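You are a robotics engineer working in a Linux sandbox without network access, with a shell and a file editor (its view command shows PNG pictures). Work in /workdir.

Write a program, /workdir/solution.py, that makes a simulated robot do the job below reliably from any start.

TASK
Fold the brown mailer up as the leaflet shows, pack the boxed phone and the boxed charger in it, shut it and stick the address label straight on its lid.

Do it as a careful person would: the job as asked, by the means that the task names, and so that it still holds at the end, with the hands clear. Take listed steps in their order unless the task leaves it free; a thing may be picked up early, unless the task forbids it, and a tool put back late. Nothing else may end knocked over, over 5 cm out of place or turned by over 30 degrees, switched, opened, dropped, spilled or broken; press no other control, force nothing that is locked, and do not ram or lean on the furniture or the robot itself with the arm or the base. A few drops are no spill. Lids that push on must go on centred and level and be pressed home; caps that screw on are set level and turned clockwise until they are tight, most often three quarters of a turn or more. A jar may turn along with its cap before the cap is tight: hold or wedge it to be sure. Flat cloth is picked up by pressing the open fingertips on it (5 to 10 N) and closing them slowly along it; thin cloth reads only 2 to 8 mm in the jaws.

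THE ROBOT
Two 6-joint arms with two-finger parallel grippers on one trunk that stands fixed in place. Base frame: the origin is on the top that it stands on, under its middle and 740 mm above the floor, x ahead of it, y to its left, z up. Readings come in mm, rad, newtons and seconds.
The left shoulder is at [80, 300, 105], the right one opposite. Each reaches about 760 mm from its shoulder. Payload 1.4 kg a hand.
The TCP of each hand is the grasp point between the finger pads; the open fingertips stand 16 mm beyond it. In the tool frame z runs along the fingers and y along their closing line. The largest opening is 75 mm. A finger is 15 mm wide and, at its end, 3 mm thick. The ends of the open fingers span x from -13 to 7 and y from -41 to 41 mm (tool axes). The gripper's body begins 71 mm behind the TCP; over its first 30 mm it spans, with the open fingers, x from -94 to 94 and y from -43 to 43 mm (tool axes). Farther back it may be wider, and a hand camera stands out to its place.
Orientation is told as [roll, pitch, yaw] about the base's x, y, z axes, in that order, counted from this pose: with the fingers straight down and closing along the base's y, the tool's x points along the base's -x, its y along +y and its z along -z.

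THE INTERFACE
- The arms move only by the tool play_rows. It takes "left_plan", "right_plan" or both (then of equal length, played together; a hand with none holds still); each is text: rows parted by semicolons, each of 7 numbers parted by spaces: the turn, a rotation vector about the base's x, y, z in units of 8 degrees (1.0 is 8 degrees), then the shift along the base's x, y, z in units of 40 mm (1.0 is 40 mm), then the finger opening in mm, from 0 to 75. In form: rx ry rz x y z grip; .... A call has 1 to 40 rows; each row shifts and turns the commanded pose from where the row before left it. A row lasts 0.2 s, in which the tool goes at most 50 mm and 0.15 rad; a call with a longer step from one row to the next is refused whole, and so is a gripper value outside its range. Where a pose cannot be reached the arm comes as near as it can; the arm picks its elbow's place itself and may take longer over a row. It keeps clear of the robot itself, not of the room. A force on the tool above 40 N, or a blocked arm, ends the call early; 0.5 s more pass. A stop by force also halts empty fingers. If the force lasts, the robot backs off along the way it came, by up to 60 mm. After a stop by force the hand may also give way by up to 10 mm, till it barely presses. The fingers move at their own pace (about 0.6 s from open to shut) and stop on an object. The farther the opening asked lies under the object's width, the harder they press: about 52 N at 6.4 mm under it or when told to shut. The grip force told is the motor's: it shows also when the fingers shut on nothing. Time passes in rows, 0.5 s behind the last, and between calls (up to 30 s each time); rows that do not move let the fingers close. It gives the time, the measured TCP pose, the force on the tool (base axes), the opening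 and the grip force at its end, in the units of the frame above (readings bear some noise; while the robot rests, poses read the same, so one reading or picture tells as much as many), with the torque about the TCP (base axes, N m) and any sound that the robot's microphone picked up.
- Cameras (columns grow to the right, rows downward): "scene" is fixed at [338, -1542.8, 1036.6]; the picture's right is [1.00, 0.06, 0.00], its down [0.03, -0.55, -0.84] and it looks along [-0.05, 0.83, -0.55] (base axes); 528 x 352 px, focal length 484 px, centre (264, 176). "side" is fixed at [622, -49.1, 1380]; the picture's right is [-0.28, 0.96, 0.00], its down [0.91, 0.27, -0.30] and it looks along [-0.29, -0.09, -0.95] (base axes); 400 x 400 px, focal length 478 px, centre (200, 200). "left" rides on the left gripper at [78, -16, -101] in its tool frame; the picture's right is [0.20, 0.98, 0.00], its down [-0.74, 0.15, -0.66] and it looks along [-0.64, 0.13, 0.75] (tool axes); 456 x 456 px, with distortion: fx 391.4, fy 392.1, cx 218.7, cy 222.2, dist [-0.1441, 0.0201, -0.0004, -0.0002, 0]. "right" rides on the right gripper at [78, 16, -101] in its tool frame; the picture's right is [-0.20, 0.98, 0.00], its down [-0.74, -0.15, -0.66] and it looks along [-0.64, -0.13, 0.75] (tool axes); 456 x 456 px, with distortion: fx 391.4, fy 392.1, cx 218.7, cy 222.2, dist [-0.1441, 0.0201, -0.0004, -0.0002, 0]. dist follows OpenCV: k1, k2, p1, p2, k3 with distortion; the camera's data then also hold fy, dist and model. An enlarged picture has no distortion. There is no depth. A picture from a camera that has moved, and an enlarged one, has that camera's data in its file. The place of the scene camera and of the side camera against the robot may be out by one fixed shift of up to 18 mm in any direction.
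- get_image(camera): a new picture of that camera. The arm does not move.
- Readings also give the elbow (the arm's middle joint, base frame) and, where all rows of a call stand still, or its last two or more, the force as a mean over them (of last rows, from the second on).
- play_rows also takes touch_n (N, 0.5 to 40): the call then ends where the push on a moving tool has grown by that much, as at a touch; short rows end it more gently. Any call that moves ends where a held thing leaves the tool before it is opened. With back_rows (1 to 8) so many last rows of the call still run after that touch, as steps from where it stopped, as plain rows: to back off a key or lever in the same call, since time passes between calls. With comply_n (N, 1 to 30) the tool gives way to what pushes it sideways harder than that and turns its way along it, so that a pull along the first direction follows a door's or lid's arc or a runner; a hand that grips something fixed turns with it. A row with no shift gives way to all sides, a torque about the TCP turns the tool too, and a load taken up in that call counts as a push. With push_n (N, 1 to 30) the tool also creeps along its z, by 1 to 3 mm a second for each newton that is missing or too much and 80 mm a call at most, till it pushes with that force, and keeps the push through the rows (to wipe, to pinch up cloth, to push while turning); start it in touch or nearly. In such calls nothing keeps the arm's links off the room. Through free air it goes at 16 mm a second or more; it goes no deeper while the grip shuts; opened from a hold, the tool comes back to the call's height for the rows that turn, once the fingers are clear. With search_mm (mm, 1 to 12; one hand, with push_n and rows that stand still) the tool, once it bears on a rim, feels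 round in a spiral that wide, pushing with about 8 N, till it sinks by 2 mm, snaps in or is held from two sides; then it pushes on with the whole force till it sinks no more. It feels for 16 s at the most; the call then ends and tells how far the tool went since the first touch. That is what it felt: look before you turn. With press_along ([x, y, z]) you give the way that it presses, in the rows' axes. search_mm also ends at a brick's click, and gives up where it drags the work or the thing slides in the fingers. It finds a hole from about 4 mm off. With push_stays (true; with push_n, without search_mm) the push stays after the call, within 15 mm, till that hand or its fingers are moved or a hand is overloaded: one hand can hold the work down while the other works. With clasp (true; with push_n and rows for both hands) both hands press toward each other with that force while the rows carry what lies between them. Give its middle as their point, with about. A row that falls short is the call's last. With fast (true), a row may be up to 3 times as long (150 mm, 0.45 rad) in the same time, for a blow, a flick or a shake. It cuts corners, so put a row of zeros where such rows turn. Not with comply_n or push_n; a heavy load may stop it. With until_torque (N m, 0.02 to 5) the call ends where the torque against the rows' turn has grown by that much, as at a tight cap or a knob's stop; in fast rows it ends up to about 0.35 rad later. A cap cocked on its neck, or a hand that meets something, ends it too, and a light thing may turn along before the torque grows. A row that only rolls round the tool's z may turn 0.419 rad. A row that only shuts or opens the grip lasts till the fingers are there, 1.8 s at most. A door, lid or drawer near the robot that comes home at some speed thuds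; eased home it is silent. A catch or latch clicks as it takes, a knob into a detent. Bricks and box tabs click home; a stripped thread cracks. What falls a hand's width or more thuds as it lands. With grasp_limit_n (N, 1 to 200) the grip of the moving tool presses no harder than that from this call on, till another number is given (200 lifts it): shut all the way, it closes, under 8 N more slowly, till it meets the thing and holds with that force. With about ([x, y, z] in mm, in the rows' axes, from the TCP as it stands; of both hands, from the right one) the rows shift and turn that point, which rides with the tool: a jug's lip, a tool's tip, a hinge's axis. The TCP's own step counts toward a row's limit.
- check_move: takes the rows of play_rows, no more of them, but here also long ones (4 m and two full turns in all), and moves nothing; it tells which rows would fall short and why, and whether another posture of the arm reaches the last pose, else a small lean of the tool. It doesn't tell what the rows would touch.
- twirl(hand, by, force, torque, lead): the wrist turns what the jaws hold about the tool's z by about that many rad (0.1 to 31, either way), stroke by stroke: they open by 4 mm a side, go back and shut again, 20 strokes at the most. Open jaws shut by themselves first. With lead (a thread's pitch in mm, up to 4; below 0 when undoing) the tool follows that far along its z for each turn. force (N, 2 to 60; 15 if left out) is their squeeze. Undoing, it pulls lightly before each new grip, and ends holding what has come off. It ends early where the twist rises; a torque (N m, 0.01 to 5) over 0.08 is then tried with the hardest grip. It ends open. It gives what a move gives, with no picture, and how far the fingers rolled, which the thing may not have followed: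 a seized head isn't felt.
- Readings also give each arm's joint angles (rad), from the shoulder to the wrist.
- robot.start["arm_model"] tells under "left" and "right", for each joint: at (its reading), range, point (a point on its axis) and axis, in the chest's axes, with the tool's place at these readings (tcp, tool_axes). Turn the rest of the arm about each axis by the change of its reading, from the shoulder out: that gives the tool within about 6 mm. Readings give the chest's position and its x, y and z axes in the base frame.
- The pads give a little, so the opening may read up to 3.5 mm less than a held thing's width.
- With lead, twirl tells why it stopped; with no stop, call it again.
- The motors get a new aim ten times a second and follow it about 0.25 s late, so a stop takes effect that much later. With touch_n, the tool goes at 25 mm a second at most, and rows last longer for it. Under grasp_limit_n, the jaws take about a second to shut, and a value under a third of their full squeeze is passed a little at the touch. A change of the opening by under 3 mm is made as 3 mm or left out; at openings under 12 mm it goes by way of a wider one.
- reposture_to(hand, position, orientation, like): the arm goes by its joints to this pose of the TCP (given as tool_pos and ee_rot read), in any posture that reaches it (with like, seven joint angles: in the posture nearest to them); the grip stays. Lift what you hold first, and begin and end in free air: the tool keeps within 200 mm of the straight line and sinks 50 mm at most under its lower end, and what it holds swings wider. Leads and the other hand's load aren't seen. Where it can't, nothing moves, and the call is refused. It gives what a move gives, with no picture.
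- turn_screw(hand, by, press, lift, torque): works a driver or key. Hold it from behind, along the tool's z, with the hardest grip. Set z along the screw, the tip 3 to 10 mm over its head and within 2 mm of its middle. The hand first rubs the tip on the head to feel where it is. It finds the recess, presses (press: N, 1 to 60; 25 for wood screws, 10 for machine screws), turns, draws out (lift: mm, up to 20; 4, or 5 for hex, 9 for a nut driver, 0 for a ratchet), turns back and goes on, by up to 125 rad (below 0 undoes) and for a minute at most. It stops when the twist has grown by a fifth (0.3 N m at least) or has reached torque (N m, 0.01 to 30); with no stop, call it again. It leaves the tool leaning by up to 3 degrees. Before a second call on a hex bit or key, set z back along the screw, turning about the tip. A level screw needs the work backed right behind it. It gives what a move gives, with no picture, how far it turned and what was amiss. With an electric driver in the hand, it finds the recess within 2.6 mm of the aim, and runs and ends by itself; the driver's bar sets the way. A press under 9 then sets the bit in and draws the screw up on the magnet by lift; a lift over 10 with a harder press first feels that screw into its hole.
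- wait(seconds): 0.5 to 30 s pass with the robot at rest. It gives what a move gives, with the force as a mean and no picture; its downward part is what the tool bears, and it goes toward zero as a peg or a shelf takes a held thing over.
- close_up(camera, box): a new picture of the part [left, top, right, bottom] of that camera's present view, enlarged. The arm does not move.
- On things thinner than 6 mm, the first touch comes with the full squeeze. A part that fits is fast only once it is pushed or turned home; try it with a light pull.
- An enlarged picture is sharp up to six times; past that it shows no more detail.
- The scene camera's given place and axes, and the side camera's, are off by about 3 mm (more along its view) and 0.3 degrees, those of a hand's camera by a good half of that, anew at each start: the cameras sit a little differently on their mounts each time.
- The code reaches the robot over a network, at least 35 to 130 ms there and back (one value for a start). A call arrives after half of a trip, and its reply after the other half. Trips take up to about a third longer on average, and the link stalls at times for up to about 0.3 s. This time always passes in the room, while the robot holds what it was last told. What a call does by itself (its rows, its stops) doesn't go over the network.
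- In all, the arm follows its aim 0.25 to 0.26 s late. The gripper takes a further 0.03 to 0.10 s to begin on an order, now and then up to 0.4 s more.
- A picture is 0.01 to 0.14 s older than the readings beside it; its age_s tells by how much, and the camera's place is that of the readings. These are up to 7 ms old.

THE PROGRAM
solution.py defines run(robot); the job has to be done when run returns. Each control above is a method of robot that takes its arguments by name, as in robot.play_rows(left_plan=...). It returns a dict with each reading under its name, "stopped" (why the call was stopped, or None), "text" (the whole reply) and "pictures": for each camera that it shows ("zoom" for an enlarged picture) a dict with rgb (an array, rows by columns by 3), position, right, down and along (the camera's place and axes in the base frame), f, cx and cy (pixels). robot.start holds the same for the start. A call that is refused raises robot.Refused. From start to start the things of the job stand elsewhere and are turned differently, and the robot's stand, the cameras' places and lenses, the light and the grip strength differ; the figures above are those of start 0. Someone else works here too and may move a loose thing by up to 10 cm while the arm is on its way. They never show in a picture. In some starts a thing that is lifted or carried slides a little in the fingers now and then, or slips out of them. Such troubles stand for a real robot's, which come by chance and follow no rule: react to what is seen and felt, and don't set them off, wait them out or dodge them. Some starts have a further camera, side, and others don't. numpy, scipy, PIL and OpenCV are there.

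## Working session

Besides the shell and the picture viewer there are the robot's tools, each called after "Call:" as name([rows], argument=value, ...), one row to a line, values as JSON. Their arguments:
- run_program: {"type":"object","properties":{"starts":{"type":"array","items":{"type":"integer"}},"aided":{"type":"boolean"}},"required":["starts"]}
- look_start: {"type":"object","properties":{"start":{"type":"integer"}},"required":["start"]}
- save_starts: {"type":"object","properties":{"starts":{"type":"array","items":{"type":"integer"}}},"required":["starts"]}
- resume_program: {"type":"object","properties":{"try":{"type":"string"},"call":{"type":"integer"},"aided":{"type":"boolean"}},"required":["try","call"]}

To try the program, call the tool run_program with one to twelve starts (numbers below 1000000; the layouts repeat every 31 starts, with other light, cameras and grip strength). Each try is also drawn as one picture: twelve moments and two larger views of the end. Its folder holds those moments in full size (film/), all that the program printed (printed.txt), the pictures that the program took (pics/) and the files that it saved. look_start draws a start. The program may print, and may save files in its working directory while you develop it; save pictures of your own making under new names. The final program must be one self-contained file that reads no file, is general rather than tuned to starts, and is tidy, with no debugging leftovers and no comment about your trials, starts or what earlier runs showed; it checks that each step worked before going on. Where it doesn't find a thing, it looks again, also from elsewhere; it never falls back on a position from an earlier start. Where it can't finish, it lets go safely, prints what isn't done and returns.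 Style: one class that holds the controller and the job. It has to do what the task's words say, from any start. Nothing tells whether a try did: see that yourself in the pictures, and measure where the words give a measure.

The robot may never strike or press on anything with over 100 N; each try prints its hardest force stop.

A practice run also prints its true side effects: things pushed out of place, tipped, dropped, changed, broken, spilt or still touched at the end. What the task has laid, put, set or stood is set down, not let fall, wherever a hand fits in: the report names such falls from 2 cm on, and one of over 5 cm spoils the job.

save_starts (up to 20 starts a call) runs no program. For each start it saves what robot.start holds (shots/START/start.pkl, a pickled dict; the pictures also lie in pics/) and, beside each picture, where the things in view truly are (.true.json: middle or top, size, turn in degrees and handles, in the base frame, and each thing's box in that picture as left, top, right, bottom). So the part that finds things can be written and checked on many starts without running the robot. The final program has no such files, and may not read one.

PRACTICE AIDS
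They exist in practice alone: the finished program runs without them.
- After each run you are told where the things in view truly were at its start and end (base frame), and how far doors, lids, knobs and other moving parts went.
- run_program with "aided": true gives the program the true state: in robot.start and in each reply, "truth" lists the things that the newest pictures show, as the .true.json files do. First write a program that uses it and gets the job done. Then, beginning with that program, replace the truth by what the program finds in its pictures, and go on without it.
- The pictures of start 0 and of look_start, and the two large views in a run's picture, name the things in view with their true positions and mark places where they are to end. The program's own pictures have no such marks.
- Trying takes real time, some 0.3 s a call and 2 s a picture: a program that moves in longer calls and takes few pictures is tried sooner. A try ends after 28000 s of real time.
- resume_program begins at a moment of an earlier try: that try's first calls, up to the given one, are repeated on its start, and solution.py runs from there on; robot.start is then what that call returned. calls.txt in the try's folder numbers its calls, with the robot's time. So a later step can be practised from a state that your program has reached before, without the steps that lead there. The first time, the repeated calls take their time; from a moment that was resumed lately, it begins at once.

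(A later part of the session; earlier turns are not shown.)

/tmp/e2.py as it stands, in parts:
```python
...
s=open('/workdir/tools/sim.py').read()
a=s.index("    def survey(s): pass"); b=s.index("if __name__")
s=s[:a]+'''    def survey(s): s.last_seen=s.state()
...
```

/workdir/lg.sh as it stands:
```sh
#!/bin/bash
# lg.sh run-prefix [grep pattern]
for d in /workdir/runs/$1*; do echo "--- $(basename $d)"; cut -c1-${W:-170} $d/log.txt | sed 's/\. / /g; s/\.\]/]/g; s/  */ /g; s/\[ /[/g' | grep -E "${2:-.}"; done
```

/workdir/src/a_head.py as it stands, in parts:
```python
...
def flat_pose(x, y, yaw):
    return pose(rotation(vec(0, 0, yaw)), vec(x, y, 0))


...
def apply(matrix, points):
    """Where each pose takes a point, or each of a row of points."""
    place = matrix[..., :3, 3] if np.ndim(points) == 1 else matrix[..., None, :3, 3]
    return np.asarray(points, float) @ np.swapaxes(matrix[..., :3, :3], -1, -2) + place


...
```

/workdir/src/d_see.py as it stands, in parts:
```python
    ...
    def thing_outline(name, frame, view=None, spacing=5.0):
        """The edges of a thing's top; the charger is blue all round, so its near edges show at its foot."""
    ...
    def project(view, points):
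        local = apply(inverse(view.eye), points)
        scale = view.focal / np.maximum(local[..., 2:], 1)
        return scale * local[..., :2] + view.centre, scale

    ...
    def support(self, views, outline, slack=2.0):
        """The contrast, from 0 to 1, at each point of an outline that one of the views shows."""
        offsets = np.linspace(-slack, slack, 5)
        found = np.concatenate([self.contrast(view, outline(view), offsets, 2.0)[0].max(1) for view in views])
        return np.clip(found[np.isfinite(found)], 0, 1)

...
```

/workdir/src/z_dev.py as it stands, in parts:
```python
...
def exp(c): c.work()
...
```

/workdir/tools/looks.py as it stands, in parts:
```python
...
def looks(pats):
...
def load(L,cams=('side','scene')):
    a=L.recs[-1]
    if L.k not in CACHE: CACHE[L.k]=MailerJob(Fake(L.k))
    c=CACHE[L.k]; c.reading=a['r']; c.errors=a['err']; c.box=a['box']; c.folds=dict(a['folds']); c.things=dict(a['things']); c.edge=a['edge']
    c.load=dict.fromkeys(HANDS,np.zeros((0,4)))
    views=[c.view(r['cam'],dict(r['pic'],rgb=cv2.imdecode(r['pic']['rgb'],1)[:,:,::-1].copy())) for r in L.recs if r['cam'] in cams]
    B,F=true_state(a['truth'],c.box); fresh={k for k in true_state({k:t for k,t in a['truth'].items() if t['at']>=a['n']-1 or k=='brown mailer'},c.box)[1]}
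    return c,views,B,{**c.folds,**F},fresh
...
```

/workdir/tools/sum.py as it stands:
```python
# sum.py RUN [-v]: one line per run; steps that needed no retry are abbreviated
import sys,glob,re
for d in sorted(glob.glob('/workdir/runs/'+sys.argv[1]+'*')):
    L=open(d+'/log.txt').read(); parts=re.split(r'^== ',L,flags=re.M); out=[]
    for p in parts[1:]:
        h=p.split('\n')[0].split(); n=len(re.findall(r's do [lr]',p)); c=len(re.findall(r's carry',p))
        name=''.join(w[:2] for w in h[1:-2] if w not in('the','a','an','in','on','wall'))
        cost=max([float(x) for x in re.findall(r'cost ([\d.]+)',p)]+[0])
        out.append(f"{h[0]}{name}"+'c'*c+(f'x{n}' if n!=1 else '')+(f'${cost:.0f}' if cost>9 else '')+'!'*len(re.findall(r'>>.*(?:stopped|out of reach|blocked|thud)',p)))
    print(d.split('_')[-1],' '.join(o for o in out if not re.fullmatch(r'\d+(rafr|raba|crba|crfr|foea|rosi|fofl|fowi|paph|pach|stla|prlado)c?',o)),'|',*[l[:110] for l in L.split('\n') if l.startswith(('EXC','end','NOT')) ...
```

Call:
run_program(starts=[124,125,126,128,129,134], aided=true)

```text
start 124: the program ran to its end; ended at 934 s after 416 calls; force stops 2, the hardest at 40 N; side effects: none; picture: runs/086_start124/film.png
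truly, at the start (base frame, mm): brown mailer middle [233.0, -131.0, 2.0], turned 70.0 degrees; boxed phone middle [309.0, -468.0, 9.0], turned 90.0 degrees; brown mailer inside top [229.0, -130.0, 3.0], turned 70.0 degrees; boxed charger middle [186.0, -474.0, 10.0], turned -100.0 degrees; address label middle [240.0, 216.0, 75.0], turned 83.0 degrees; brown mailer left front ear middle [278.0, -291.0, 2.0], turned to -0.0 degrees (shut 90.0, open 0.0); brown mailer front wall middle [325.0, -164.0, 2.0], turned to 0.0 degrees (shut 90.0, open 0.0); label feeder middle [202.0, 221.0, 38.0], turned 83.0 degrees; brown mailer left outer wall middle [185.0, -263.0, 2.0], turned to 0.0 degrees (shut 90.0, open 0.0); brown mailer left wall top middle [174.0, -296.0, 2.0], turned to 0.0 degrees (shut 90.0, open 0.0); brown mailer left inner wall middle [162.0, -328.0, 2.0], turned to 0.0 degrees (shut 90.0, open 0.0); brown mailer right inner wall middle [303.0, 66.0, 2.0], turned to 0.0 degrees (shut 90.0, open 0.0); brown mailer right front ear middle [369.0, -37.0, 2.0], turned to -0.0 degrees (shut 90.0, open 0.0); brown mailer right wall top middle [291.0, 34.0, 2.0], turned to 0.0 degrees (shut 90.0, open 0.0); brown mailer left back ear middle [96.0, -225.0, 2.0], turned to 0.0 degrees (shut 90.0, open 0.0); brown mailer right outer wall middle [280.0, 1.0, 2.0], turned to 0.0 degrees (shut 90.0, open 0.0)
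truly, at the end (base frame, mm): brown mailer middle [326.0, 51.0, 2.0], turned -70.0 degrees; boxed phone middle [309.0, -468.0, 9.0], turned 90.0 degrees; brown mailer inside top [329.0, 53.0, 3.0], turned -70.0 degrees; boxed charger middle [186.0, -474.0, 10.0], turned -100.0 degrees; address label middle [240.0, 216.0, 75.0], turned 83.0 degrees; brown mailer left lid wing middle [368.0, 167.0, 134.0], turned to 95.7 degrees (shut 90.0, open 0.0); brown mailer left wall top middle [290.0, 150.0, 65.0], turned to 80.3 degrees (shut 90.0, open 0.0); brown mailer left back ear middle [324.0, 163.0, 32.0], turned to 89.6 degrees (shut 90.0, open 0.0); brown mailer left outer wall middle [289.0, 153.0, 33.0], turned to 89.6 degrees (shut 90.0, open 0.0); brown mailer left inner wall middle [291.0, 147.0, 35.0], turned to 99.0 degrees (shut 90.0, open 0.0); brown mailer left front ear middle [255.0, 138.0, 32.0], turned to 89.6 degrees (shut 90.0, open 0.0); label feeder middle [202.0, 221.0, 38.0], turned 83.0 degrees; brown mailer lid middle [418.0, 85.0, 121.0], turned to -29.2 degrees (shut 90.0, open 0.0); brown mailer back wall middle [388.0, 74.0, 33.0], turned to 89.9 degrees (shut 90.0, open 0.0); brown mailer tuck flap middle [431.0, 89.0, 199.0], turned to 69.7 degrees (shut 90.0, open 0.0); brown mailer front wall middle [263.0, 29.0, 33.0], turned to 89.4 degrees (shut 90.0, open 0.0)
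truly, parts that move: brown mailer left front ear turns from 90 (shut) to 0 (open) degrees: -0 at the start, -77 to 167.9 on the way, 89.6 at the end; brown mailer front wall turns from 90 (shut) to 0 (open) degrees: 0 at the start, 0 to 161 on the way, 89.4 at the end; brown mailer left outer wall turns from 90 (shut) to 0 (open) degrees: 0 at the start, 0 to 90.4 on the way, 89.6 at the end; brown mailer left wall top turns from 90 (shut) to 0 (open) degrees: 0 at the start, 0 to 99 on the way, 80.3 at the end; brown mailer left inner wall turns from 90 (shut) to 0 (open) degrees: 0 at the start, 0 to 110.1 on the way, 99 at the end; brown mailer right inner wall turns from 90 (shut) to 0 (open) degrees: 0 at the start, 0 to 110.5 on the way, 98.6 at the end; brown mailer right front ear turns from 90 (shut) to 0 (open) degrees: -0 at the start, -77 to 154.2 on the way, 89.6 at the end; brown mailer right wall top turns from 90 (shut) to 0 (open) degrees: 0 at the start, 0 to 98.1 on the way, 80.6 at the end

start 125: the program ran to its end; ended at 967 s after 422 calls; force stops 0; side effects: none; picture: runs/086_start125/film.png
truly, at the start (base frame, mm): brown mailer middle [293.0, -226.0, 2.0], turned 91.0 degrees; boxed phone middle [299.0, -630.0, 9.0], turned 112.0 degrees; brown mailer inside top [289.0, -226.0, 3.0], turned 91.0 degrees; boxed charger middle [157.0, -593.0, 10.0], turned 177.0 degrees; address label middle [287.0, 117.0, 75.0], turned 102.0 degrees; brown mailer left front ear middle [392.0, -358.0, 2.0], turned to -0.0 degrees (shut 90.0, open 0.0); brown mailer front wall middle [390.0, -224.0, 2.0], turned to 0.0 degrees (shut 90.0, open 0.0); brown mailer left outer wall middle [296.0, -366.0, 2.0], turned to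 -0.0 degrees (shut 90.0, open 0.0); brown mailer left wall top middle [297.0, -401.0, 2.0], turned to 0.0 degrees (shut 90.0, open 0.0); brown mailer left inner wall middle [297.0, -435.0, 2.0], turned to 0.0 degrees (shut 90.0, open 0.0); brown mailer right front ear middle [386.0, -89.0, 2.0], turned to 0.0 degrees (shut 90.0, open 0.0); brown mailer left back ear middle [199.0, -363.0, 2.0], turned to 0.0 degrees (shut 90.0, open 0.0); brown mailer back wall middle [194.0, -228.0, 2.0], turned to 0.0 degrees (shut 90.0, open 0.0); label feeder middle [250.0, 109.0, 38.0], turned 102.0 degrees; brown mailer right outer wall middle [289.0, -86.0, 2.0], turned to 0.0 degrees (shut 90.0, open 0.0); brown mailer right wall top middle [288.0, -51.0, 2.0], turned to 0.0 degrees (shut 90.0, open 0.0)
truly, at the end (base frame, mm): brown mailer middle [339.0, -90.0, 2.0], turned -111.0 degrees; boxed phone middle [299.0, -630.0, 9.0], turned 112.0 degrees; brown mailer inside top [343.0, -91.0, 3.0], turned -111.0 degrees; boxed charger middle [157.0, -593.0, 10.0], turned 177.0 degrees; address label middle [287.0, 117.0, 75.0], turned 102.0 degrees; label feeder middle [250.0, 109.0, 38.0], turned 102.0 degrees; brown mailer right lid wing middle [379.0, -206.0, 134.0], turned to 96.4 degrees (shut 90.0, open 0.0); brown mailer left wall top middle [377.0, 9.0, 65.0], turned to 81.2 degrees (shut 90.0, open 0.0); brown mailer left lid wing middle [446.0, -29.0, 134.0], turned to 96.4 degrees (shut 90.0, open 0.0); brown mailer left front ear middle [342.0, 22.0, 32.0], turned to 89.6 degrees (shut 90.0, open 0.0); brown mailer left outer wall middle [378.0, 12.0, 33.0], turned to 89.6 degrees (shut 90.0, open 0.0); brown mailer right wall top middle [302.0, -188.0, 65.0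], turned to 82.0 degrees (shut 90.0, open 0.0); brown mailer left inner wall middle [375.0, 5.0, 35.0], turned to 98.1 degrees (shut 90.0, open 0.0); brown mailer right back ear middle [336.0, -201.0, 32.0], turned to 89.6 degrees (shut 90.0, open 0.0); brown mailer right outer wall middle [301.0, -191.0, 33.0], turned to 89.6 degrees (shut 90.0, open 0.0); brown mailer left back ear middle [411.0, -4.0, 32.0], turned to 89.6 degrees (shut 90.0, open 0.0)
truly, parts that move: brown mailer left front ear turns from 90 (shut) to 0 (open) degrees: -0 at the start, -73.4 to 150.4 on the way, 89.6 at the end; brown mailer front wall turns from 90 (shut) to 0 (open) degrees: 0 at the start, 0 to 159.4 on the way, 90 at the end; brown mailer left outer wall turns from 90 (shut) to 0 (open) degrees: -0 at the start, -0.1 to 90.4 on the way, 89.6 at the end; brown mailer left wall top turns from 90 (shut) to 0 (open) degrees: 0 at the start, 0 to 98.2 on the way, 81.2 at the end; brown mailer left inner wall turns from 90 (shut) to 0 (open) degrees: 0 at the start, 0 to 104 on the way, 98.1 at the end; brown mailer right front ear turns from 90 (shut) to 0 (open) degrees: 0 at the start, -73.4 to 168.1 on the way, 89.6 at the end; brown mailer left back ear turns from 90 (shut) to 0 (open) degrees: 0 at the start, -73.5 to 145.7 on the way, 89.6 at the end; brown mailer back wall turns from 90 (shut) to 0 (open) degrees: 0 at the start, -0.1 to 159.6 on the way, 90.5 at the end

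start 126: the program ran to its end; ended at 132 s after 57 calls; force stops 0; side effects: none; picture: runs/086_start126/film.png
truly, at the start (base frame, mm): brown mailer middle [251.0, -228.0, 2.0], turned 119.0 degrees; boxed phone middle [312.0, -614.0, 9.0], turned -166.0 degrees; brown mailer inside top [247.0, -230.0, 3.0], turned 119.0 degrees; boxed charger middle [173.0, -538.0, 10.0], turned 15.0 degrees; address label middle [240.0, 167.0, 75.0], turned 74.0 degrees; brown mailer left front ear middle [401.0, -298.0, 2.0], turned to -0.0 degrees (shut 90.0, open 0.0); brown mailer left outer wall middle [319.0, -350.0, 2.0], turned to 0.0 degrees (shut 90.0, open 0.0); brown mailer left wall top middle [336.0, -380.0, 2.0], turned to 0.0 degrees (shut 90.0, open 0.0); brown mailer left inner wall middle [353.0, -410.0, 2.0], turned to 0.0 degrees (shut 90.0, open 0.0); brown mailer front wall middle [336.0, -180.0, 2.0], turned to 0.0 degrees (shut 90.0, open 0.0); brown mailer left back ear middle [232.0, -393.0, 2.0], turned to 0.0 degrees (shut 90.0, open 0.0); label feeder middle [204.0, 177.0, 38.0], turned 74.0 degrees; brown mailer back wall middle [165.0, -276.0, 2.0], turned to -0.0 degrees (shut 90.0, open 0.0); brown mailer right front ear middle [269.0, -63.0, 2.0], turned to -0.0 degrees (shut 90.0, open 0.0); brown mailer right outer wall middle [182.0, -105.0, 2.0], turned to 0.0 degrees (shut 90.0, open 0.0); brown mailer left lid wing middle [138.0, -429.0, 2.0], turned to 0.0 degrees (shut 90.0, open 0.0)
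truly, at the end (base frame, mm): brown mailer middle [342.0, -162.0, 2.0], turned 122.0 degrees; boxed phone middle [312.0, -614.0, 9.0], turned -166.0 degrees; brown mailer inside top [339.0, -164.0, 3.0], turned 122.0 degrees; boxed charger middle [173.0, -538.0, 10.0], turned 15.0 degrees; address label middle [240.0, 167.0, 75.0], turned 74.0 degrees; brown mailer right back ear middle [188.0, -100.0, 2.0], turned to 0.1 degrees (shut 90.0, open 0.0); brown mailer right wall top middle [249.0, -14.0, 2.0], turned to 0.0 degrees (shut 90.0, open 0.0); brown mailer right inner wall middle [230.0, 15.0, 2.0], turned to 0.0 degrees (shut 90.0, open 0.0); brown mailer right outer wall middle [267.0, -44.0, 2.0], turned to -0.0 degrees (shut 90.0, open 0.0); brown mailer right lid wing middle [112.0, -165.0, 2.0], turned to 0.1 degrees (shut 90.0, open 0.0); brown mailer back wall middle [259.0, -214.0, 2.0], turned to -0.1 degrees (shut 90.0, open 0.0); brown mailer right front ear middle [352.0, 4.0, 2.0], turned to 0.0 degrees (shut 90.0, open 0.0); label feeder middle [204.0, 177.0, 38.0], turned 74.0 degrees; brown mailer lid middle [178.0, -266.0, 2.0], turned to 0.1 degrees (shut 90.0, open 0.0); brown mailer front wall middle [425.0, -110.0, 2.0], turned to 0.1 degrees (shut 90.0, open 0.0); brown mailer tuck flap middle [99.0, -315.0, 2.0], turned to 0.0 degrees (shut 90.0, open 0.0)
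truly, parts that move: brown mailer left front ear turns from 90 (shut) to 0 (open) degrees: -0 at the start, -0 to -0 on the way, 0 at the end; brown mailer left outer wall turns from 90 (shut) to 0 (open) degrees: 0 at the start, -0.1 to 0.1 on the way, -0.1 at the end; brown mailer left wall top turns from 90 (shut) to 0 (open) degrees: 0 at the start, 0 to 0 on the way, 0 at the end; brown mailer left inner wall turns from 90 (shut) to 0 (open) degrees: 0 at the start, 0 to 0 on the way, 0 at the end; brown mailer front wall turns from 90 (shut) to 0 (open) degrees: 0 at the start, 0 to 0.1 on the way, 0.1 at the end; brown mailer left back ear turns from 90 (shut) to 0 (open) degrees: 0 at the start, 0 to 0 on the way, 0 at the end; brown mailer back wall turns from 90 (shut) to 0 (open) degrees: -0 at the start, -0.2 to -0 on the way, -0.1 at the end; brown mailer right front ear turns from 90 (shut) to 0 (open) degrees: -0 at the start, -0 to -0 on the way, 0 at the end

start 128: the program ran to its end; ended at 1004 s after 449 calls; force stops 0; side effects: none; picture: runs/086_start128/film.png
truly, at the start (base frame, mm): brown mailer middle [263.0, 59.0, 2.0], turned 93.0 degrees; boxed phone middle [286.0, -313.0, 9.0], turned -107.0 degrees; brown mailer inside top [259.0, 59.0, 3.0], turned 93.0 degrees; boxed charger middle [154.0, -248.0, 10.0], turned 93.0 degrees; address label middle [242.0, 392.0, 75.0], turned 80.0 degrees; brown mailer right front ear middle [353.0, 198.0, 2.0], turned to -0.0 degrees (shut 90.0, open 0.0); brown mailer right inner wall middle [253.0, 268.0, 2.0], turned to 0.0 degrees (shut 90.0, open 0.0); brown mailer right wall top middle [255.0, 234.0, 2.0], turned to 0.0 degrees (shut 90.0, open 0.0);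 brown mailer right outer wall middle [256.0, 199.0, 2.0], turned to 0.0 degrees (shut 90.0, open 0.0); brown mailer left inner wall middle [272.0, -150.0, 2.0], turned to 0.0 degrees (shut 90.0, open 0.0); label feeder middle [205.0, 399.0, 38.0], turned 80.0 degrees; brown mailer left wall top middle [270.0, -116.0, 2.0], turned to 0.0 degrees (shut 90.0, open 0.0); brown mailer left front ear middle [365.0, -71.0, 2.0], turned to -0.0 degrees (shut 90.0, open 0.0); brown mailer front wall middle [360.0, 63.0, 2.0], turned to 0.0 degrees (shut 90.0, open 0.0); brown mailer left outer wall middle [269.0, -81.0, 2.0], turned to 0.0 degrees (shut 90.0, open 0.0); brown mailer right back ear middle [160.0, 190.0, 2.0], turned to 0.0 degrees (shut 90.0, open 0.0)
truly, at the end (base frame, mm): brown mailer middle [277.0, 121.0, 2.0], turned -90.0 degrees; boxed phone middle [286.0, -313.0, 9.0], turned -107.0 degrees; brown mailer inside top [281.0, 121.0, 3.0], turned -90.0 degrees; boxed charger middle [154.0, -248.0, 10.0], turned 93.0 degrees; address label middle [242.0, 392.0, 75.0], turned 80.0 degrees; label feeder middle [205.0, 399.0, 38.0], turned 80.0 degrees; brown mailer left lid wing middle [360.0, 213.0, 133.0], turned to 101.6 degrees (shut 90.0, open 0.0); brown mailer right lid wing middle [360.0, 26.0, 133.0], turned to 96.2 degrees (shut 90.0, open 0.0); brown mailer left wall top middle [277.0, 226.0, 65.0], turned to 82.5 degrees (shut 90.0, open 0.0); brown mailer left outer wall middle [277.0, 229.0, 33.0], turned to 89.6 degrees (shut 90.0, open 0.0); brown mailer left back ear middle [314.0, 226.0, 32.0], turned to 89.6 degrees (shut 90.0, open 0.0); brown mailer left inner wall middle [277.0, 222.0, 34.0], turned to 96.8 degrees (shut 90.0,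 open 0.0); brown mailer right wall top middle [277.0, 16.0, 65.0], turned to 81.9 degrees (shut 90.0, open 0.0); brown mailer left front ear middle [240.0, 226.0, 32.0], turned to 89.6 degrees (shut 90.0, open 0.0); brown mailer right back ear middle [313.0, 16.0, 32.0], turned to 89.6 degrees (shut 90.0, open 0.0); brown mailer right outer wall middle [277.0, 12.0, 33.0], turned to 89.6 degrees (shut 90.0, open 0.0)
truly, parts that move: brown mailer right front ear turns from 90 (shut) to 0 (open) degrees: -0 at the start, -75.1 to 163.6 on the way, 89.6 at the end; brown mailer right inner wall turns from 90 (shut) to 0 (open) degrees: 0 at the start, -0.1 to 111.9 on the way, 97.4 at the end; brown mailer right wall top turns from 90 (shut) to 0 (open) degrees: 0 at the start, 0 to 99.2 on the way, 81.9 at the end; brown mailer right outer wall turns from 90 (shut) to 0 (open) degrees: 0 at the start, 0 to 90.4 on the way, 89.6 at the end; brown mailer left inner wall turns from 90 (shut) to 0 (open) degrees: 0 at the start, 0 to 110.8 on the way, 96.8 at the end; brown mailer left wall top turns from 90 (shut) to 0 (open) degrees: 0 at the start, 0 to 98.4 on the way, 82.5 at the end; brown mailer left front ear turns from 90 (shut) to 0 (open) degrees: -0 at the start, -75.1 to 156.9 on the way, 89.6 at the end; brown mailer front wall turns from 90 (shut) to 0 (open) degrees: 0 at the start, 0 to 160 on the way, 89.7 at the end

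start 129: the program ran to its end; ended at 1057 s after 472 calls; force stops 0; side effects: none; picture: runs/086_start129/film.png
truly, at the start (base frame, mm): brown mailer middle [312.0, -187.0, 2.0], turned 82.0 degrees; boxed phone middle [280.0, -626.0, 9.0], turned 62.0 degrees; brown mailer inside top [308.0, -186.0, 3.0], turned 82.0 degrees; boxed charger middle [134.0, -594.0, 10.0], turned 91.0 degrees; address label middle [258.0, 169.0, 75.0], turned 84.0 degrees; brown mailer left front ear middle [389.0, -334.0, 2.0], turned to 0.0 degrees (shut 90.0, open 0.0); brown mailer front wall middle [409.0, -201.0, 2.0], turned to 0.0 degrees (shut 90.0, open 0.0); brown mailer left outer wall middle [293.0, -326.0, 2.0], turned to 0.0 degrees (shut 90.0, open 0.0); brown mailer left wall top middle [288.0, -360.0, 2.0], turned to 0.0 degrees (shut 90.0, open 0.0); brown mailer left inner wall middle [283.0, -394.0, 2.0], turned to 0.0 degrees (shut 90.0, open 0.0); brown mailer left back ear middle [198.0, -307.0, 2.0], turned to 0.0 degrees (shut 90.0, open 0.0); label feeder middle [220.0, 173.0, 38.0], turned 84.0 degrees; brown mailer back wall middle [215.0, -173.0, 2.0], turned to -0.0 degrees (shut 90.0, open 0.0); brown mailer right front ear middle [427.0, -67.0, 2.0], turned to 0.0 degrees (shut 90.0, open 0.0); brown mailer right outer wall middle [332.0, -48.0, 2.0], turned to 0.0 degrees (shut 90.0, open 0.0); brown mailer right inner wall middle [341.0, 20.0, 2.0], turned to 0.0 degrees (shut 90.0, open 0.0)
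truly, at the end (base frame, mm): brown mailer middle [231.0, -399.0, 2.0], turned -64.0 degrees; boxed phone middle [280.0, -626.0, 9.0], turned 62.0 degrees; brown mailer inside top [235.0, -397.0, 3.0], turned -64.0 degrees; boxed charger middle [134.0, -594.0, 10.0], turned 91.0 degrees; address label middle [258.0, 169.0, 75.0], turned 84.0 degrees; brown mailer left lid wing middle [263.0, -279.0, 134.0], turned to 96.9 degrees (shut 90.0, open 0.0); brown mailer left wall top middle [186.0, -305.0, 65.0], turned to 82.1 degrees (shut 90.0, open 0.0); brown mailer left back ear middle [218.0, -289.0, 32.0], turned to 89.6 degrees (shut 90.0, open 0.0); brown mailer left outer wall middle [184.0, -302.0, 33.0], turned to 89.6 degrees (shut 90.0, open 0.0); brown mailer left inner wall middle [187.0, -308.0, 34.0], turned to 97.2 degrees (shut 90.0, open 0.0); brown mailer left front ear middle [153.0, -321.0, 32.0], turned to 89.8 degrees (shut 90.0, open 0.0); brown mailer right lid wing middle [345.0, -449.0, 134.0], turned to 95.5 degrees (shut 90.0, open 0.0); brown mailer lid middle [322.0, -356.0, 120.0], turned to -31.0 degrees (shut 90.0, open 0.0); brown mailer back wall middle [291.0, -370.0, 33.0], turned to 89.9 degrees (shut 90.0, open 0.0); brown mailer right wall top middle [277.0, -494.0, 65.0], turned to 82.3 degrees (shut 90.0, open 0.0); brown mailer tuck flap middle [337.0, -348.0, 198.0], turned to 66.4 degrees (shut 90.0, open 0.0)
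truly, parts that move: brown mailer left front ear turns from 90 (shut) to 0 (open) degrees: 0 at the start, -77 to 170.4 on the way, 89.8 at the end; brown mailer front wall turns from 90 (shut) to 0 (open) degrees: 0 at the start, 0 to 161 on the way, 89.9 at the end; brown mailer left outer wall turns from 90 (shut) to 0 (open) degrees: 0 at the start, 0 to 90.4 on the way, 89.6 at the end; brown mailer left wall top turns from 90 (shut) to 0 (open) degrees: 0 at the start, 0 to 99.3 on the way, 82.1 at the end; brown mailer left inner wall turns from 90 (shut) to 0 (open) degrees: 0 at the start, 0 to 111.3 on the way, 97.2 at the end; brown mailer left back ear turns from 90 (shut) to 0 (open) degrees: 0 at the start, -75.6 to 150.9 on the way, 89.6 at the end; brown mailer back wall turns from 90 (shut) to 0 (open) degrees: -0 at the start, -0 to 160.3 on the way, 89.9 at the end; brown mailer right front ear turns from 90 (shut) to 0 (open) degrees: 0 at the start, -77 to 150.2 on the way, 89.6 at the end

start 134: the program ran to its end; ended at 967 s after 406 calls; force stops 0; side effects: none; picture: runs/086_start134/film.png
truly, at the start (base frame, mm): brown mailer middle [246.0, -210.0, 2.0], turned 70.0 degrees; boxed phone middle [317.0, -620.0, 9.0], turned 155.0 degrees; brown mailer inside top [242.0, -209.0, 3.0], turned 70.0 degrees; boxed charger middle [171.0, -581.0, 10.0], turned -68.0 degrees; address label middle [219.0, 191.0, 75.0], turned 89.0 degrees; brown mailer front wall middle [338.0, -244.0, 2.0], turned to 0.0 degrees (shut 90.0, open 0.0); brown mailer left front ear middle [290.0, -370.0, 2.0], turned to -0.0 degrees (shut 90.0, open 0.0); brown mailer right front ear middle [383.0, -117.0, 2.0], turned to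 -0.0 degrees (shut 90.0, open 0.0); brown mailer left outer wall middle [198.0, -341.0, 2.0], turned to 0.0 degrees (shut 90.0, open 0.0); label feeder middle [181.0, 192.0, 38.0], turned 89.0 degrees; brown mailer left wall top middle [186.0, -374.0, 2.0], turned to 0.0 degrees (shut 90.0, open 0.0); brown mailer right outer wall middle [294.0, -78.0, 2.0], turned to 0.0 degrees (shut 90.0, open 0.0); brown mailer left inner wall middle [174.0, -406.0, 2.0], turned to 0.0 degrees (shut 90.0, open 0.0); brown mailer right wall top middle [306.0, -46.0, 2.0], turned to 0.0 degrees (shut 90.0, open 0.0); brown mailer back wall middle [154.0, -176.0, 2.0], turned to -0.0 degrees (shut 90.0, open 0.0); brown mailer left back ear middle [109.0, -303.0, 2.0], turned to 0.0 degrees (shut 90.0, open 0.0)
truly, at the end (base frame, mm): brown mailer middle [241.0, -74.0, 2.0], turned -88.0 degrees; boxed phone middle [317.0, -620.0, 9.0], turned 155.0 degrees; brown mailer inside top [245.0, -73.0, 3.0], turned -88.0 degrees; boxed charger middle [171.0, -581.0, 10.0], turned -68.0 degrees; address label middle [219.0, 191.0, 75.0], turned 89.0 degrees; brown mailer left lid wing middle [316.0, 24.0, 134.0], turned to 95.9 degrees (shut 90.0, open 0.0); brown mailer left wall top middle [237.0, 32.0, 65.0], turned to 82.0 degrees (shut 90.0, open 0.0); brown mailer left back ear middle [274.0, 33.0, 32.0], turned to 89.6 degrees (shut 90.0, open 0.0); brown mailer left outer wall middle [237.0, 35.0, 33.0], turned to 89.6 degrees (shut 90.0, open 0.0); brown mailer left inner wall middle [237.0, 28.0, 34.0], turned to 97.3 degrees (shut 90.0, open 0.0); brown mailer left front ear middle [200.0, 30.0, 32.0], turned to 89.6 degrees (shut 90.0, open 0.0); label feeder middle [181.0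, 192.0, 38.0], turned 89.0 degrees; brown mailer lid middle [340.0, -70.0, 121.0], turned to -29.0 degrees (shut 90.0, open 0.0); brown mailer back wall middle [308.0, -71.0, 33.0], turned to 89.6 degrees (shut 90.0, open 0.0); brown mailer tuck flap middle [353.0, -69.0, 199.0], turned to 69.9 degrees (shut 90.0, open 0.0); brown mailer front wall middle [174.0, -76.0, 33.0], turned to 89.8 degrees (shut 90.0, open 0.0)
truly, parts that move: brown mailer front wall turns from 90 (shut) to 0 (open) degrees: 0 at the start, 0 to 161.1 on the way, 89.8 at the end; brown mailer left front ear turns from 90 (shut) to 0 (open) degrees: -0 at the start, -77.4 to 164.7 on the way, 89.6 at the end; brown mailer right front ear turns from 90 (shut) to 0 (open) degrees: -0 at the start, -77.4 to 159.3 on the way, 89.6 at the end; brown mailer left outer wall turns from 90 (shut) to 0 (open) degrees: 0 at the start, 0 to 90.4 on the way, 89.6 at the end; brown mailer left wall top turns from 90 (shut) to 0 (open) degrees: 0 at the start, 0 to 99.1 on the way, 82 at the end; brown mailer right outer wall turns from 90 (shut) to 0 (open) degrees: 0 at the start, -0.5 to 90.4 on the way, 89.6 at the end; brown mailer left inner wall turns from 90 (shut) to 0 (open) degrees: 0 at the start, 0 to 110 on the way, 97.3 at the end; brown mailer right wall top turns from 90 (shut) to 0 (open) degrees: 0 at the start, 0 to 98.7 on the way, 81.8 at the end
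```

```bash
cd /workdir; python3 tools/sum.py 086; W=260 ./lg.sh 086 'EXC|NOTE|SETBACK|moved_by|seek|calib|edge| q0|\([+-][0-9][0-9]\)|err \[.*[0-9][0-9]|stopped.*force|blocked'
```

```text
start124 5fofreac 6fobaea 7rosi! 8fofreac 9fobaea 10rosi!! 14paphx0 | EXC TypeError("can't multiply sequence by non-int of type 'numpy.bool'") exp:2038>work:1889>do_stage:1860>atte end #416 934s real 1239 cpu 70
start125 5fofreacc 6fobaea 7rosi! 8fofreac 9fobaea 14paphx0 | EXC TypeError("can't multiply sequence by non-int of type 'numpy.bool'") exp:2038>work:1889>do_stage:1860>atte end #422 967s real 1292 cpu 70
start126 1rafrcx0 | EXC TypeError("can't multiply sequence by non-int of type 'numpy.bool'") exp:2038>work:1889>do_stage:1860>atte end #57 131s real 168 cpu 19
start128 1rafrc$10 5fofreac 6fobaea 7rosi! 8fofreac 9fobaea 13fowi! 14paphx0 | EXC TypeError("can't multiply sequence by non-int of type 'numpy.bool'") exp:2038>work:1889>do_stage:1860>atte end #449 1004s real 1378 cpu 73
start129 5fofreac 6fobaea 7rosic! 8fofreac 9fobaea 10rosic!! 13fowicc 14paphx0 | EXC TypeError("can't multiply sequence by non-int of type 'numpy.bool'") exp:2038>work:1889>do_stage:1860>atte end #472 1057s real 1391 cpu 81
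start134 5fofreac 6fobaea 8fofreac 9fobaea 10rosi! 14paphx0 | EXC TypeError("can't multiply sequence by non-int of type 'numpy.bool'") exp:2038>work:1889>do_stage:1860>atte end #406 967s real 1334 cpu 66
--- 086_start124
 calib 15 18
 seek phone #47 79s
 edge 415 wall 540 phone [-1.7 0.6 0.2] charger [-2.6 -2.1 1 ] label [0.1 -0.1 -1 ]
 T#133 286s q0.79 [329 -160 -100] back=90 lid=-28 flap=-1 be+=-40 be-=-41
 >> #236 522s stopped in row 1 (left hand): the force on the tool passed its limit at 40 N
 >> #331 724s stopped in row 1 (right hand): the force on the tool passed its limit at 40 N
 SETBACK #416 934s TypeError("can't multiply sequence by non-int of type 'numpy.bool'") attempt:1835>prospect:1394><genexpr>:1394><lambda>:1804>shut_ways:1656
EXC TypeError("can't multiply sequence by non-int of type 'numpy.bool'") exp:2038>work:1889>do_stage:1860>attempt:2035>attempt:1835>prospect:1394><genexpr>:1394><lambda>:1804>shut_ways:1656
--- 086_start125
 calib 14 18
 edge 417 wall 436 phone [-0.2 0.6 -0 ] charger [-0.5 0.8 -0 ] label [0.2 0.4 -0.4]
 SETBACK #422 967s TypeError("can't multiply sequence by non-int of type 'numpy.bool'") attempt:1835>prospect:1394><genexpr>:1394><lambda>:1804>shut_ways:1656
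EXC TypeError("can't multiply sequence by non-int of type 'numpy.bool'") exp:2038>work:1889>do_stage:1860>attempt:2035>attempt:1835>prospect:1394><genexpr>:1394><lambda>:1804>shut_ways:1656
--- 086_start126
 edge 419 wall 437 phone [-0.6 1.2 0.4] charger [-0.6 -0 -0.4] label [-1 2.2 -0 ]
 SETBACK #57 131s TypeError("can't multiply sequence by non-int of type 'numpy.bool'") attempt:1837>find_place:1374>carries:1347>grips:1336
EXC TypeError("can't multiply sequence by non-int of type 'numpy.bool'") exp:2038>work:1889>do_stage:1860>attempt:2035>attempt:1837>find_place:1374>carries:1347>grips:1336
--- 086_start128
 edge 416 wall 738 phone [0.8 -1.3 -0.6] charger [-0.1 -1.6 0.5] label [0.6 0 -0.7]
 SETBACK #449 1004s TypeError("can't multiply sequence by non-int of type 'numpy.bool'") attempt:1835>prospect:1394><genexpr>:1394><lambda>:1804>shut_ways:1656
EXC TypeError("can't multiply sequence by non-int of type 'numpy.bool'") exp:2038>work:1889>do_stage:1860>attempt:2035>attempt:1835>prospect:1394><genexpr>:1394><lambda>:1804>shut_ways:1656
--- 086_start129
 edge 420 wall 433 phone [1.1 0 1.2] charger [-1.4 -0.7 -0.3] label [-1.1 -1.4 1.6]
 T#124 260s q0.78 [339 -221 -99] back=91 lid=-26 be+=-42 be-=-43
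 SETBACK #472 1057s TypeError("can't multiply sequence by non-int of type 'numpy.bool'") attempt:1835>prospect:1394><genexpr>:1394><lambda>:1804>shut_ways:1656
EXC TypeError("can't multiply sequence by non-int of type 'numpy.bool'") exp:2038>work:1889>do_stage:1860>attempt:2035>attempt:1835>prospect:1394><genexpr>:1394><lambda>:1804>shut_ways:1656
--- 086_start134
 edge 417 wall 438 phone [0.5 0.8 -0.5] charger [-0.1 0.7 0.4] label [-17 -19.3 -89.5]
 SETBACK #406 967s TypeError("can't multiply sequence by non-int of type 'numpy.bool'") attempt:1835>prospect:1394><genexpr>:1394><lambda>:1804>shut_ways:1656
EXC TypeError("can't multiply sequence by non-int of type 'numpy.bool'") exp:2038>work:1889>do_stage:1860>attempt:2035>attempt:1835>prospect:1394><genexpr>:1394><lambda>:1804>shut_ways:1656
```

```bash
cd /workdir && W=150 ./lg.sh 086_start124 | sed -n '/== 7/,/== 8/p;/== 10/,/== 11/p'; W=150 ./lg.sh 086_start129 | sed -n '/== 10/,/== 11/p;/== 13/,/== 14/p';  W=150 ./lg.sh 086_start128 | sed -n '/== 1 /,/== 2/p;/== 13/,/== 14/p'; W=150 ./lg.sh 086_start126 | tail -6 | head -3; grep -n "\] \* (\|\] \* [a-z]\|\[:2 \* \|\* self.is_shut" src/[a-y]*.py | cut -c1-170; cat > /tmp/lab.py <<'E'
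exec(open('/workdir/tools/looks.py').read())
R=pickle.load(open('/workdir/runs/086_start134/rec.pkl','rb')); F=[r for r in R[:26] if r['cam'] in('side','scene') and r['pic']['f']<600]; ims=[]
last=[r for r in R if r['things']][0]
for r in F:
    c,v,B,_,_=load(Record(k=10,recs=[dict(r,err=last['err'],truth=last['truth'])])); v=v[0]
    t=last['truth']['address label']; T=flat_pose(*t['centre'][:2],t['yaw']-90); W=last['things']['label']
    im=np.nan_to_num(np.exp(v.colour)-6,nan=60).clip(0,255).astype(np.uint8)[:,:,::-1].copy(); p=c.project(v,apply(T,(0,0,75)))[0].astype(int)
    print(r['cam'],r['n'],[(len(s),s.mean().round(2)) for X in (T,W) for s in [c.support([v],lambda _:c.thing_outline('label',X),3)] if len(s)])
    ims.append(cv2.resize(im[max(0,p[1]-70):p[1]+70,max(0,p[0]-70):p[0]+70],(280,280)))
cv2.imwrite('/workdir/view/a.png',np.hstack(ims))
E
python3 /tmp/lab.py
```

```text
== 7 roll a side wall in #207 465s
#207 465s do r cost 0.8/0.0 hold [30 -55 7] z [0 0 -1]
 >> #236 522s stopped in row 1 (left hand): the force on the tool passed its limit at 40 N
 >> #240 531s heard: click, click
 T#248 543s [298 -97 -151] front=91 back=88 be+=90 o+=90 r+=80 i+=99
== 8 fold a front ear in #249 546s
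== 10 roll a side wall in #302 668s
#302 668s do l cost 5.0/0.0 hold [30 25 7] z [0 0 -1]
 >> #326 720s stopped in row 3 (left hand): the held thing left the tool
 >> #331 724s stopped in row 1 (right hand): the force on the tool passed its limit at 40 N
 >> #335 733s heard: click, click
 T#343 745s [324 -158 160] back=91 fe-=90 be-=90 o-=90 r-=80 i-=99
== 11 fold the flap #344 748s
== 10 roll a side wall in #309 716s
#309 716s carry r[66 55 36] to [336 -251 161]
 T#321 739s [337 -251 162] 
#321 739s do l cost 0.8/0.0 hold [30 25 7] z [0 0 -1]
 >> #344 793s stopped in row 4 (left hand): the held thing left the tool
 >> #347 795s stopped in row 1 (left hand): the held thing left the tool
 >> #364 823s heard: click, click
 latch [-105 33] F-1 w24.0 | [-107 34] F1 w8.7 | [-107 30] F20 w8.7 box[3 -2 1] fe-=90 o-=90 r-=69 i-=111 back=90 | [-106 15] F
 T#373 836s [334 -248 163] flap=-1(-6) fe-=90 o-=90 r-=82 i-=97
== 11 fold the flap #374 838s
== 13 fold a wing #426 970s
#426 970s carry r[66 55 36] to [324 -219 -174]
 T#436 992s [323 -221 -174] 
#436 992s carry r[66 25 36] to [234 -399 -154]
 T#447 1012s [231 -400 -154] 
#447 1012s do l cost 1.1/0.0 hold [-0 0 7] z [-0.2 0 -1 ]
 T#471 1054s [231 -399 -154] w-=97
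== 14 pack the phone #472 1057s
== 1 raise the front wall #47 87s
#47 87s carry l[-40 125 8] r[-40 -125 8] to [338 119 -17]
 T#64 121s [320 126 -11] 
#64 121s do r cost 9.8/0.8 hold [-20 -22 7] z [0.1 -0.2 -1 ]
 T#82 158s [320 124 -12] front=63
== 2 raise the back wall #83 161s
== 13 fold a wing #424 944s
#424 944s do l cost 6.3/1.0 hold [-20 20 7] z [-0.2 -0.1 -1 ]
 >> #438 978s stopped in row 3 (left hand): the held thing left the tool
 T#448 1001s [277 121 -180] w-=102
== 14 pack the phone #449 1004s
== 1 raise the front wall #45 94s
#45 94s carry r[40 0 8] to [356 -138 29]
 T#57 131s [342 -162 32] 
src/b_arm.py:58:        axes = target[..., :3, :3] * np.diag(TOOL_DOWN)
src/b_arm.py:90:                 - borne.sum(1)[:, None] * (rotate(links, point) + links[..., :3, 3]))
src/b_arm.py:179:        rows = rows[1:] + rows[-1:] * rest
src/c_plan.py:11:        spread = np.multiply.outer(opening, finger / 2)[..., None] * target[..., None, :3, 1]
src/c_plan.py:17:        level = spots.real * np.exp(1j * arm.sense[0] * joints[..., :1])
src/c_plan.py:89:                            reached += [tree[-1]] * (end is joints)
src/d_see.py:39:        pixels = picture['f'] * local[:, :2] / local[:, 2:] + (picture['cx'], picture['cy'])
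src/d_see.py:40:        share = ((np.ptp(pixels, axis=0) / 2 + picture['f'] * margin / local[:, 2].mean()) / size).max()
src/d_see.py:96:            x, y = np.moveaxis(np.clip(2 * (eyes[:, None] + part[..., None] * rays) + 650, 0, 1299).astype(int), -1, 0)[:2]
src/d_see.py:142:            spots = pixels[..., None, :] + outward[..., None, :] * (
src/d_see.py:147:                    + outline.shade[:, None] * np.ptp(np.array(colours) @ BRIGHT, axis=0))
src/e_find.py:65:        hands, views = sorted(self.free_hands(), key=lambda hand: -OUTWARD[hand] * points[:, 1].mean()), []
src/e_look.py:47:        return np.array([cv2.mean(card, mask)[0] * cv2.countNonZero(mask) for mask in self.silhouettes(view, states)])
src/e_look.py:78:        fast = {*self.fast, *LID[1:] * self.is_shut(unpack(self.last_seen)[1])}
src/f_place.py:136:        return [{hand: tip_pose(axes, vec(x, 125 * left * OUTWARD[hand] * (len(hands) - 1), 8)) for hand in hands}
src/f_place.py:137:                for hands in [*zip(HANDS), *[HANDS] * (self.folds['back'] < 20)] for x in (-40, 40) for axes in all_axes]
src/g_fold.py:176:                      over(26), over(40), over(52, 25)] * (start > 65)
src/h_job.py:36:        base, width = CARD + SIZES['phone'][2] * (name != 'phone'), SIZES[name][1]
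src/h_job.py:41:            for side in SIDES[:2 * (cost < GOOD)]:
src/h_job.py:43:                    along = apply(fetch.grasp, TIP)[0] * np.sign(fetch.grasp[0, 0])
src/h_job.py:92:            for tilt, yaw in product((28, 40), (0, 180)[:2 * (cost < 2 * GOOD)]):Traceback (most recent call last):
  File "/tmp/lab.py", line 5, in <module>
    c,v,B,_,_=load(Record(k=10,recs=[dict(r,err=last['err'],truth=last['truth'])])); v=v[0]
              ~~~~^^^^^^^^^^^^^^^^^^^^^^^^^^^^^^^^^^^^^^^^^^^^^^^^^^^^^^^^^^^^^^^^^
  File "<string>", line 21, in load
  File "<string>", line 8, in true_state
  File "SRC", line 180, in yaw_of
TypeError: 'NoneType' object is not subscriptable
```

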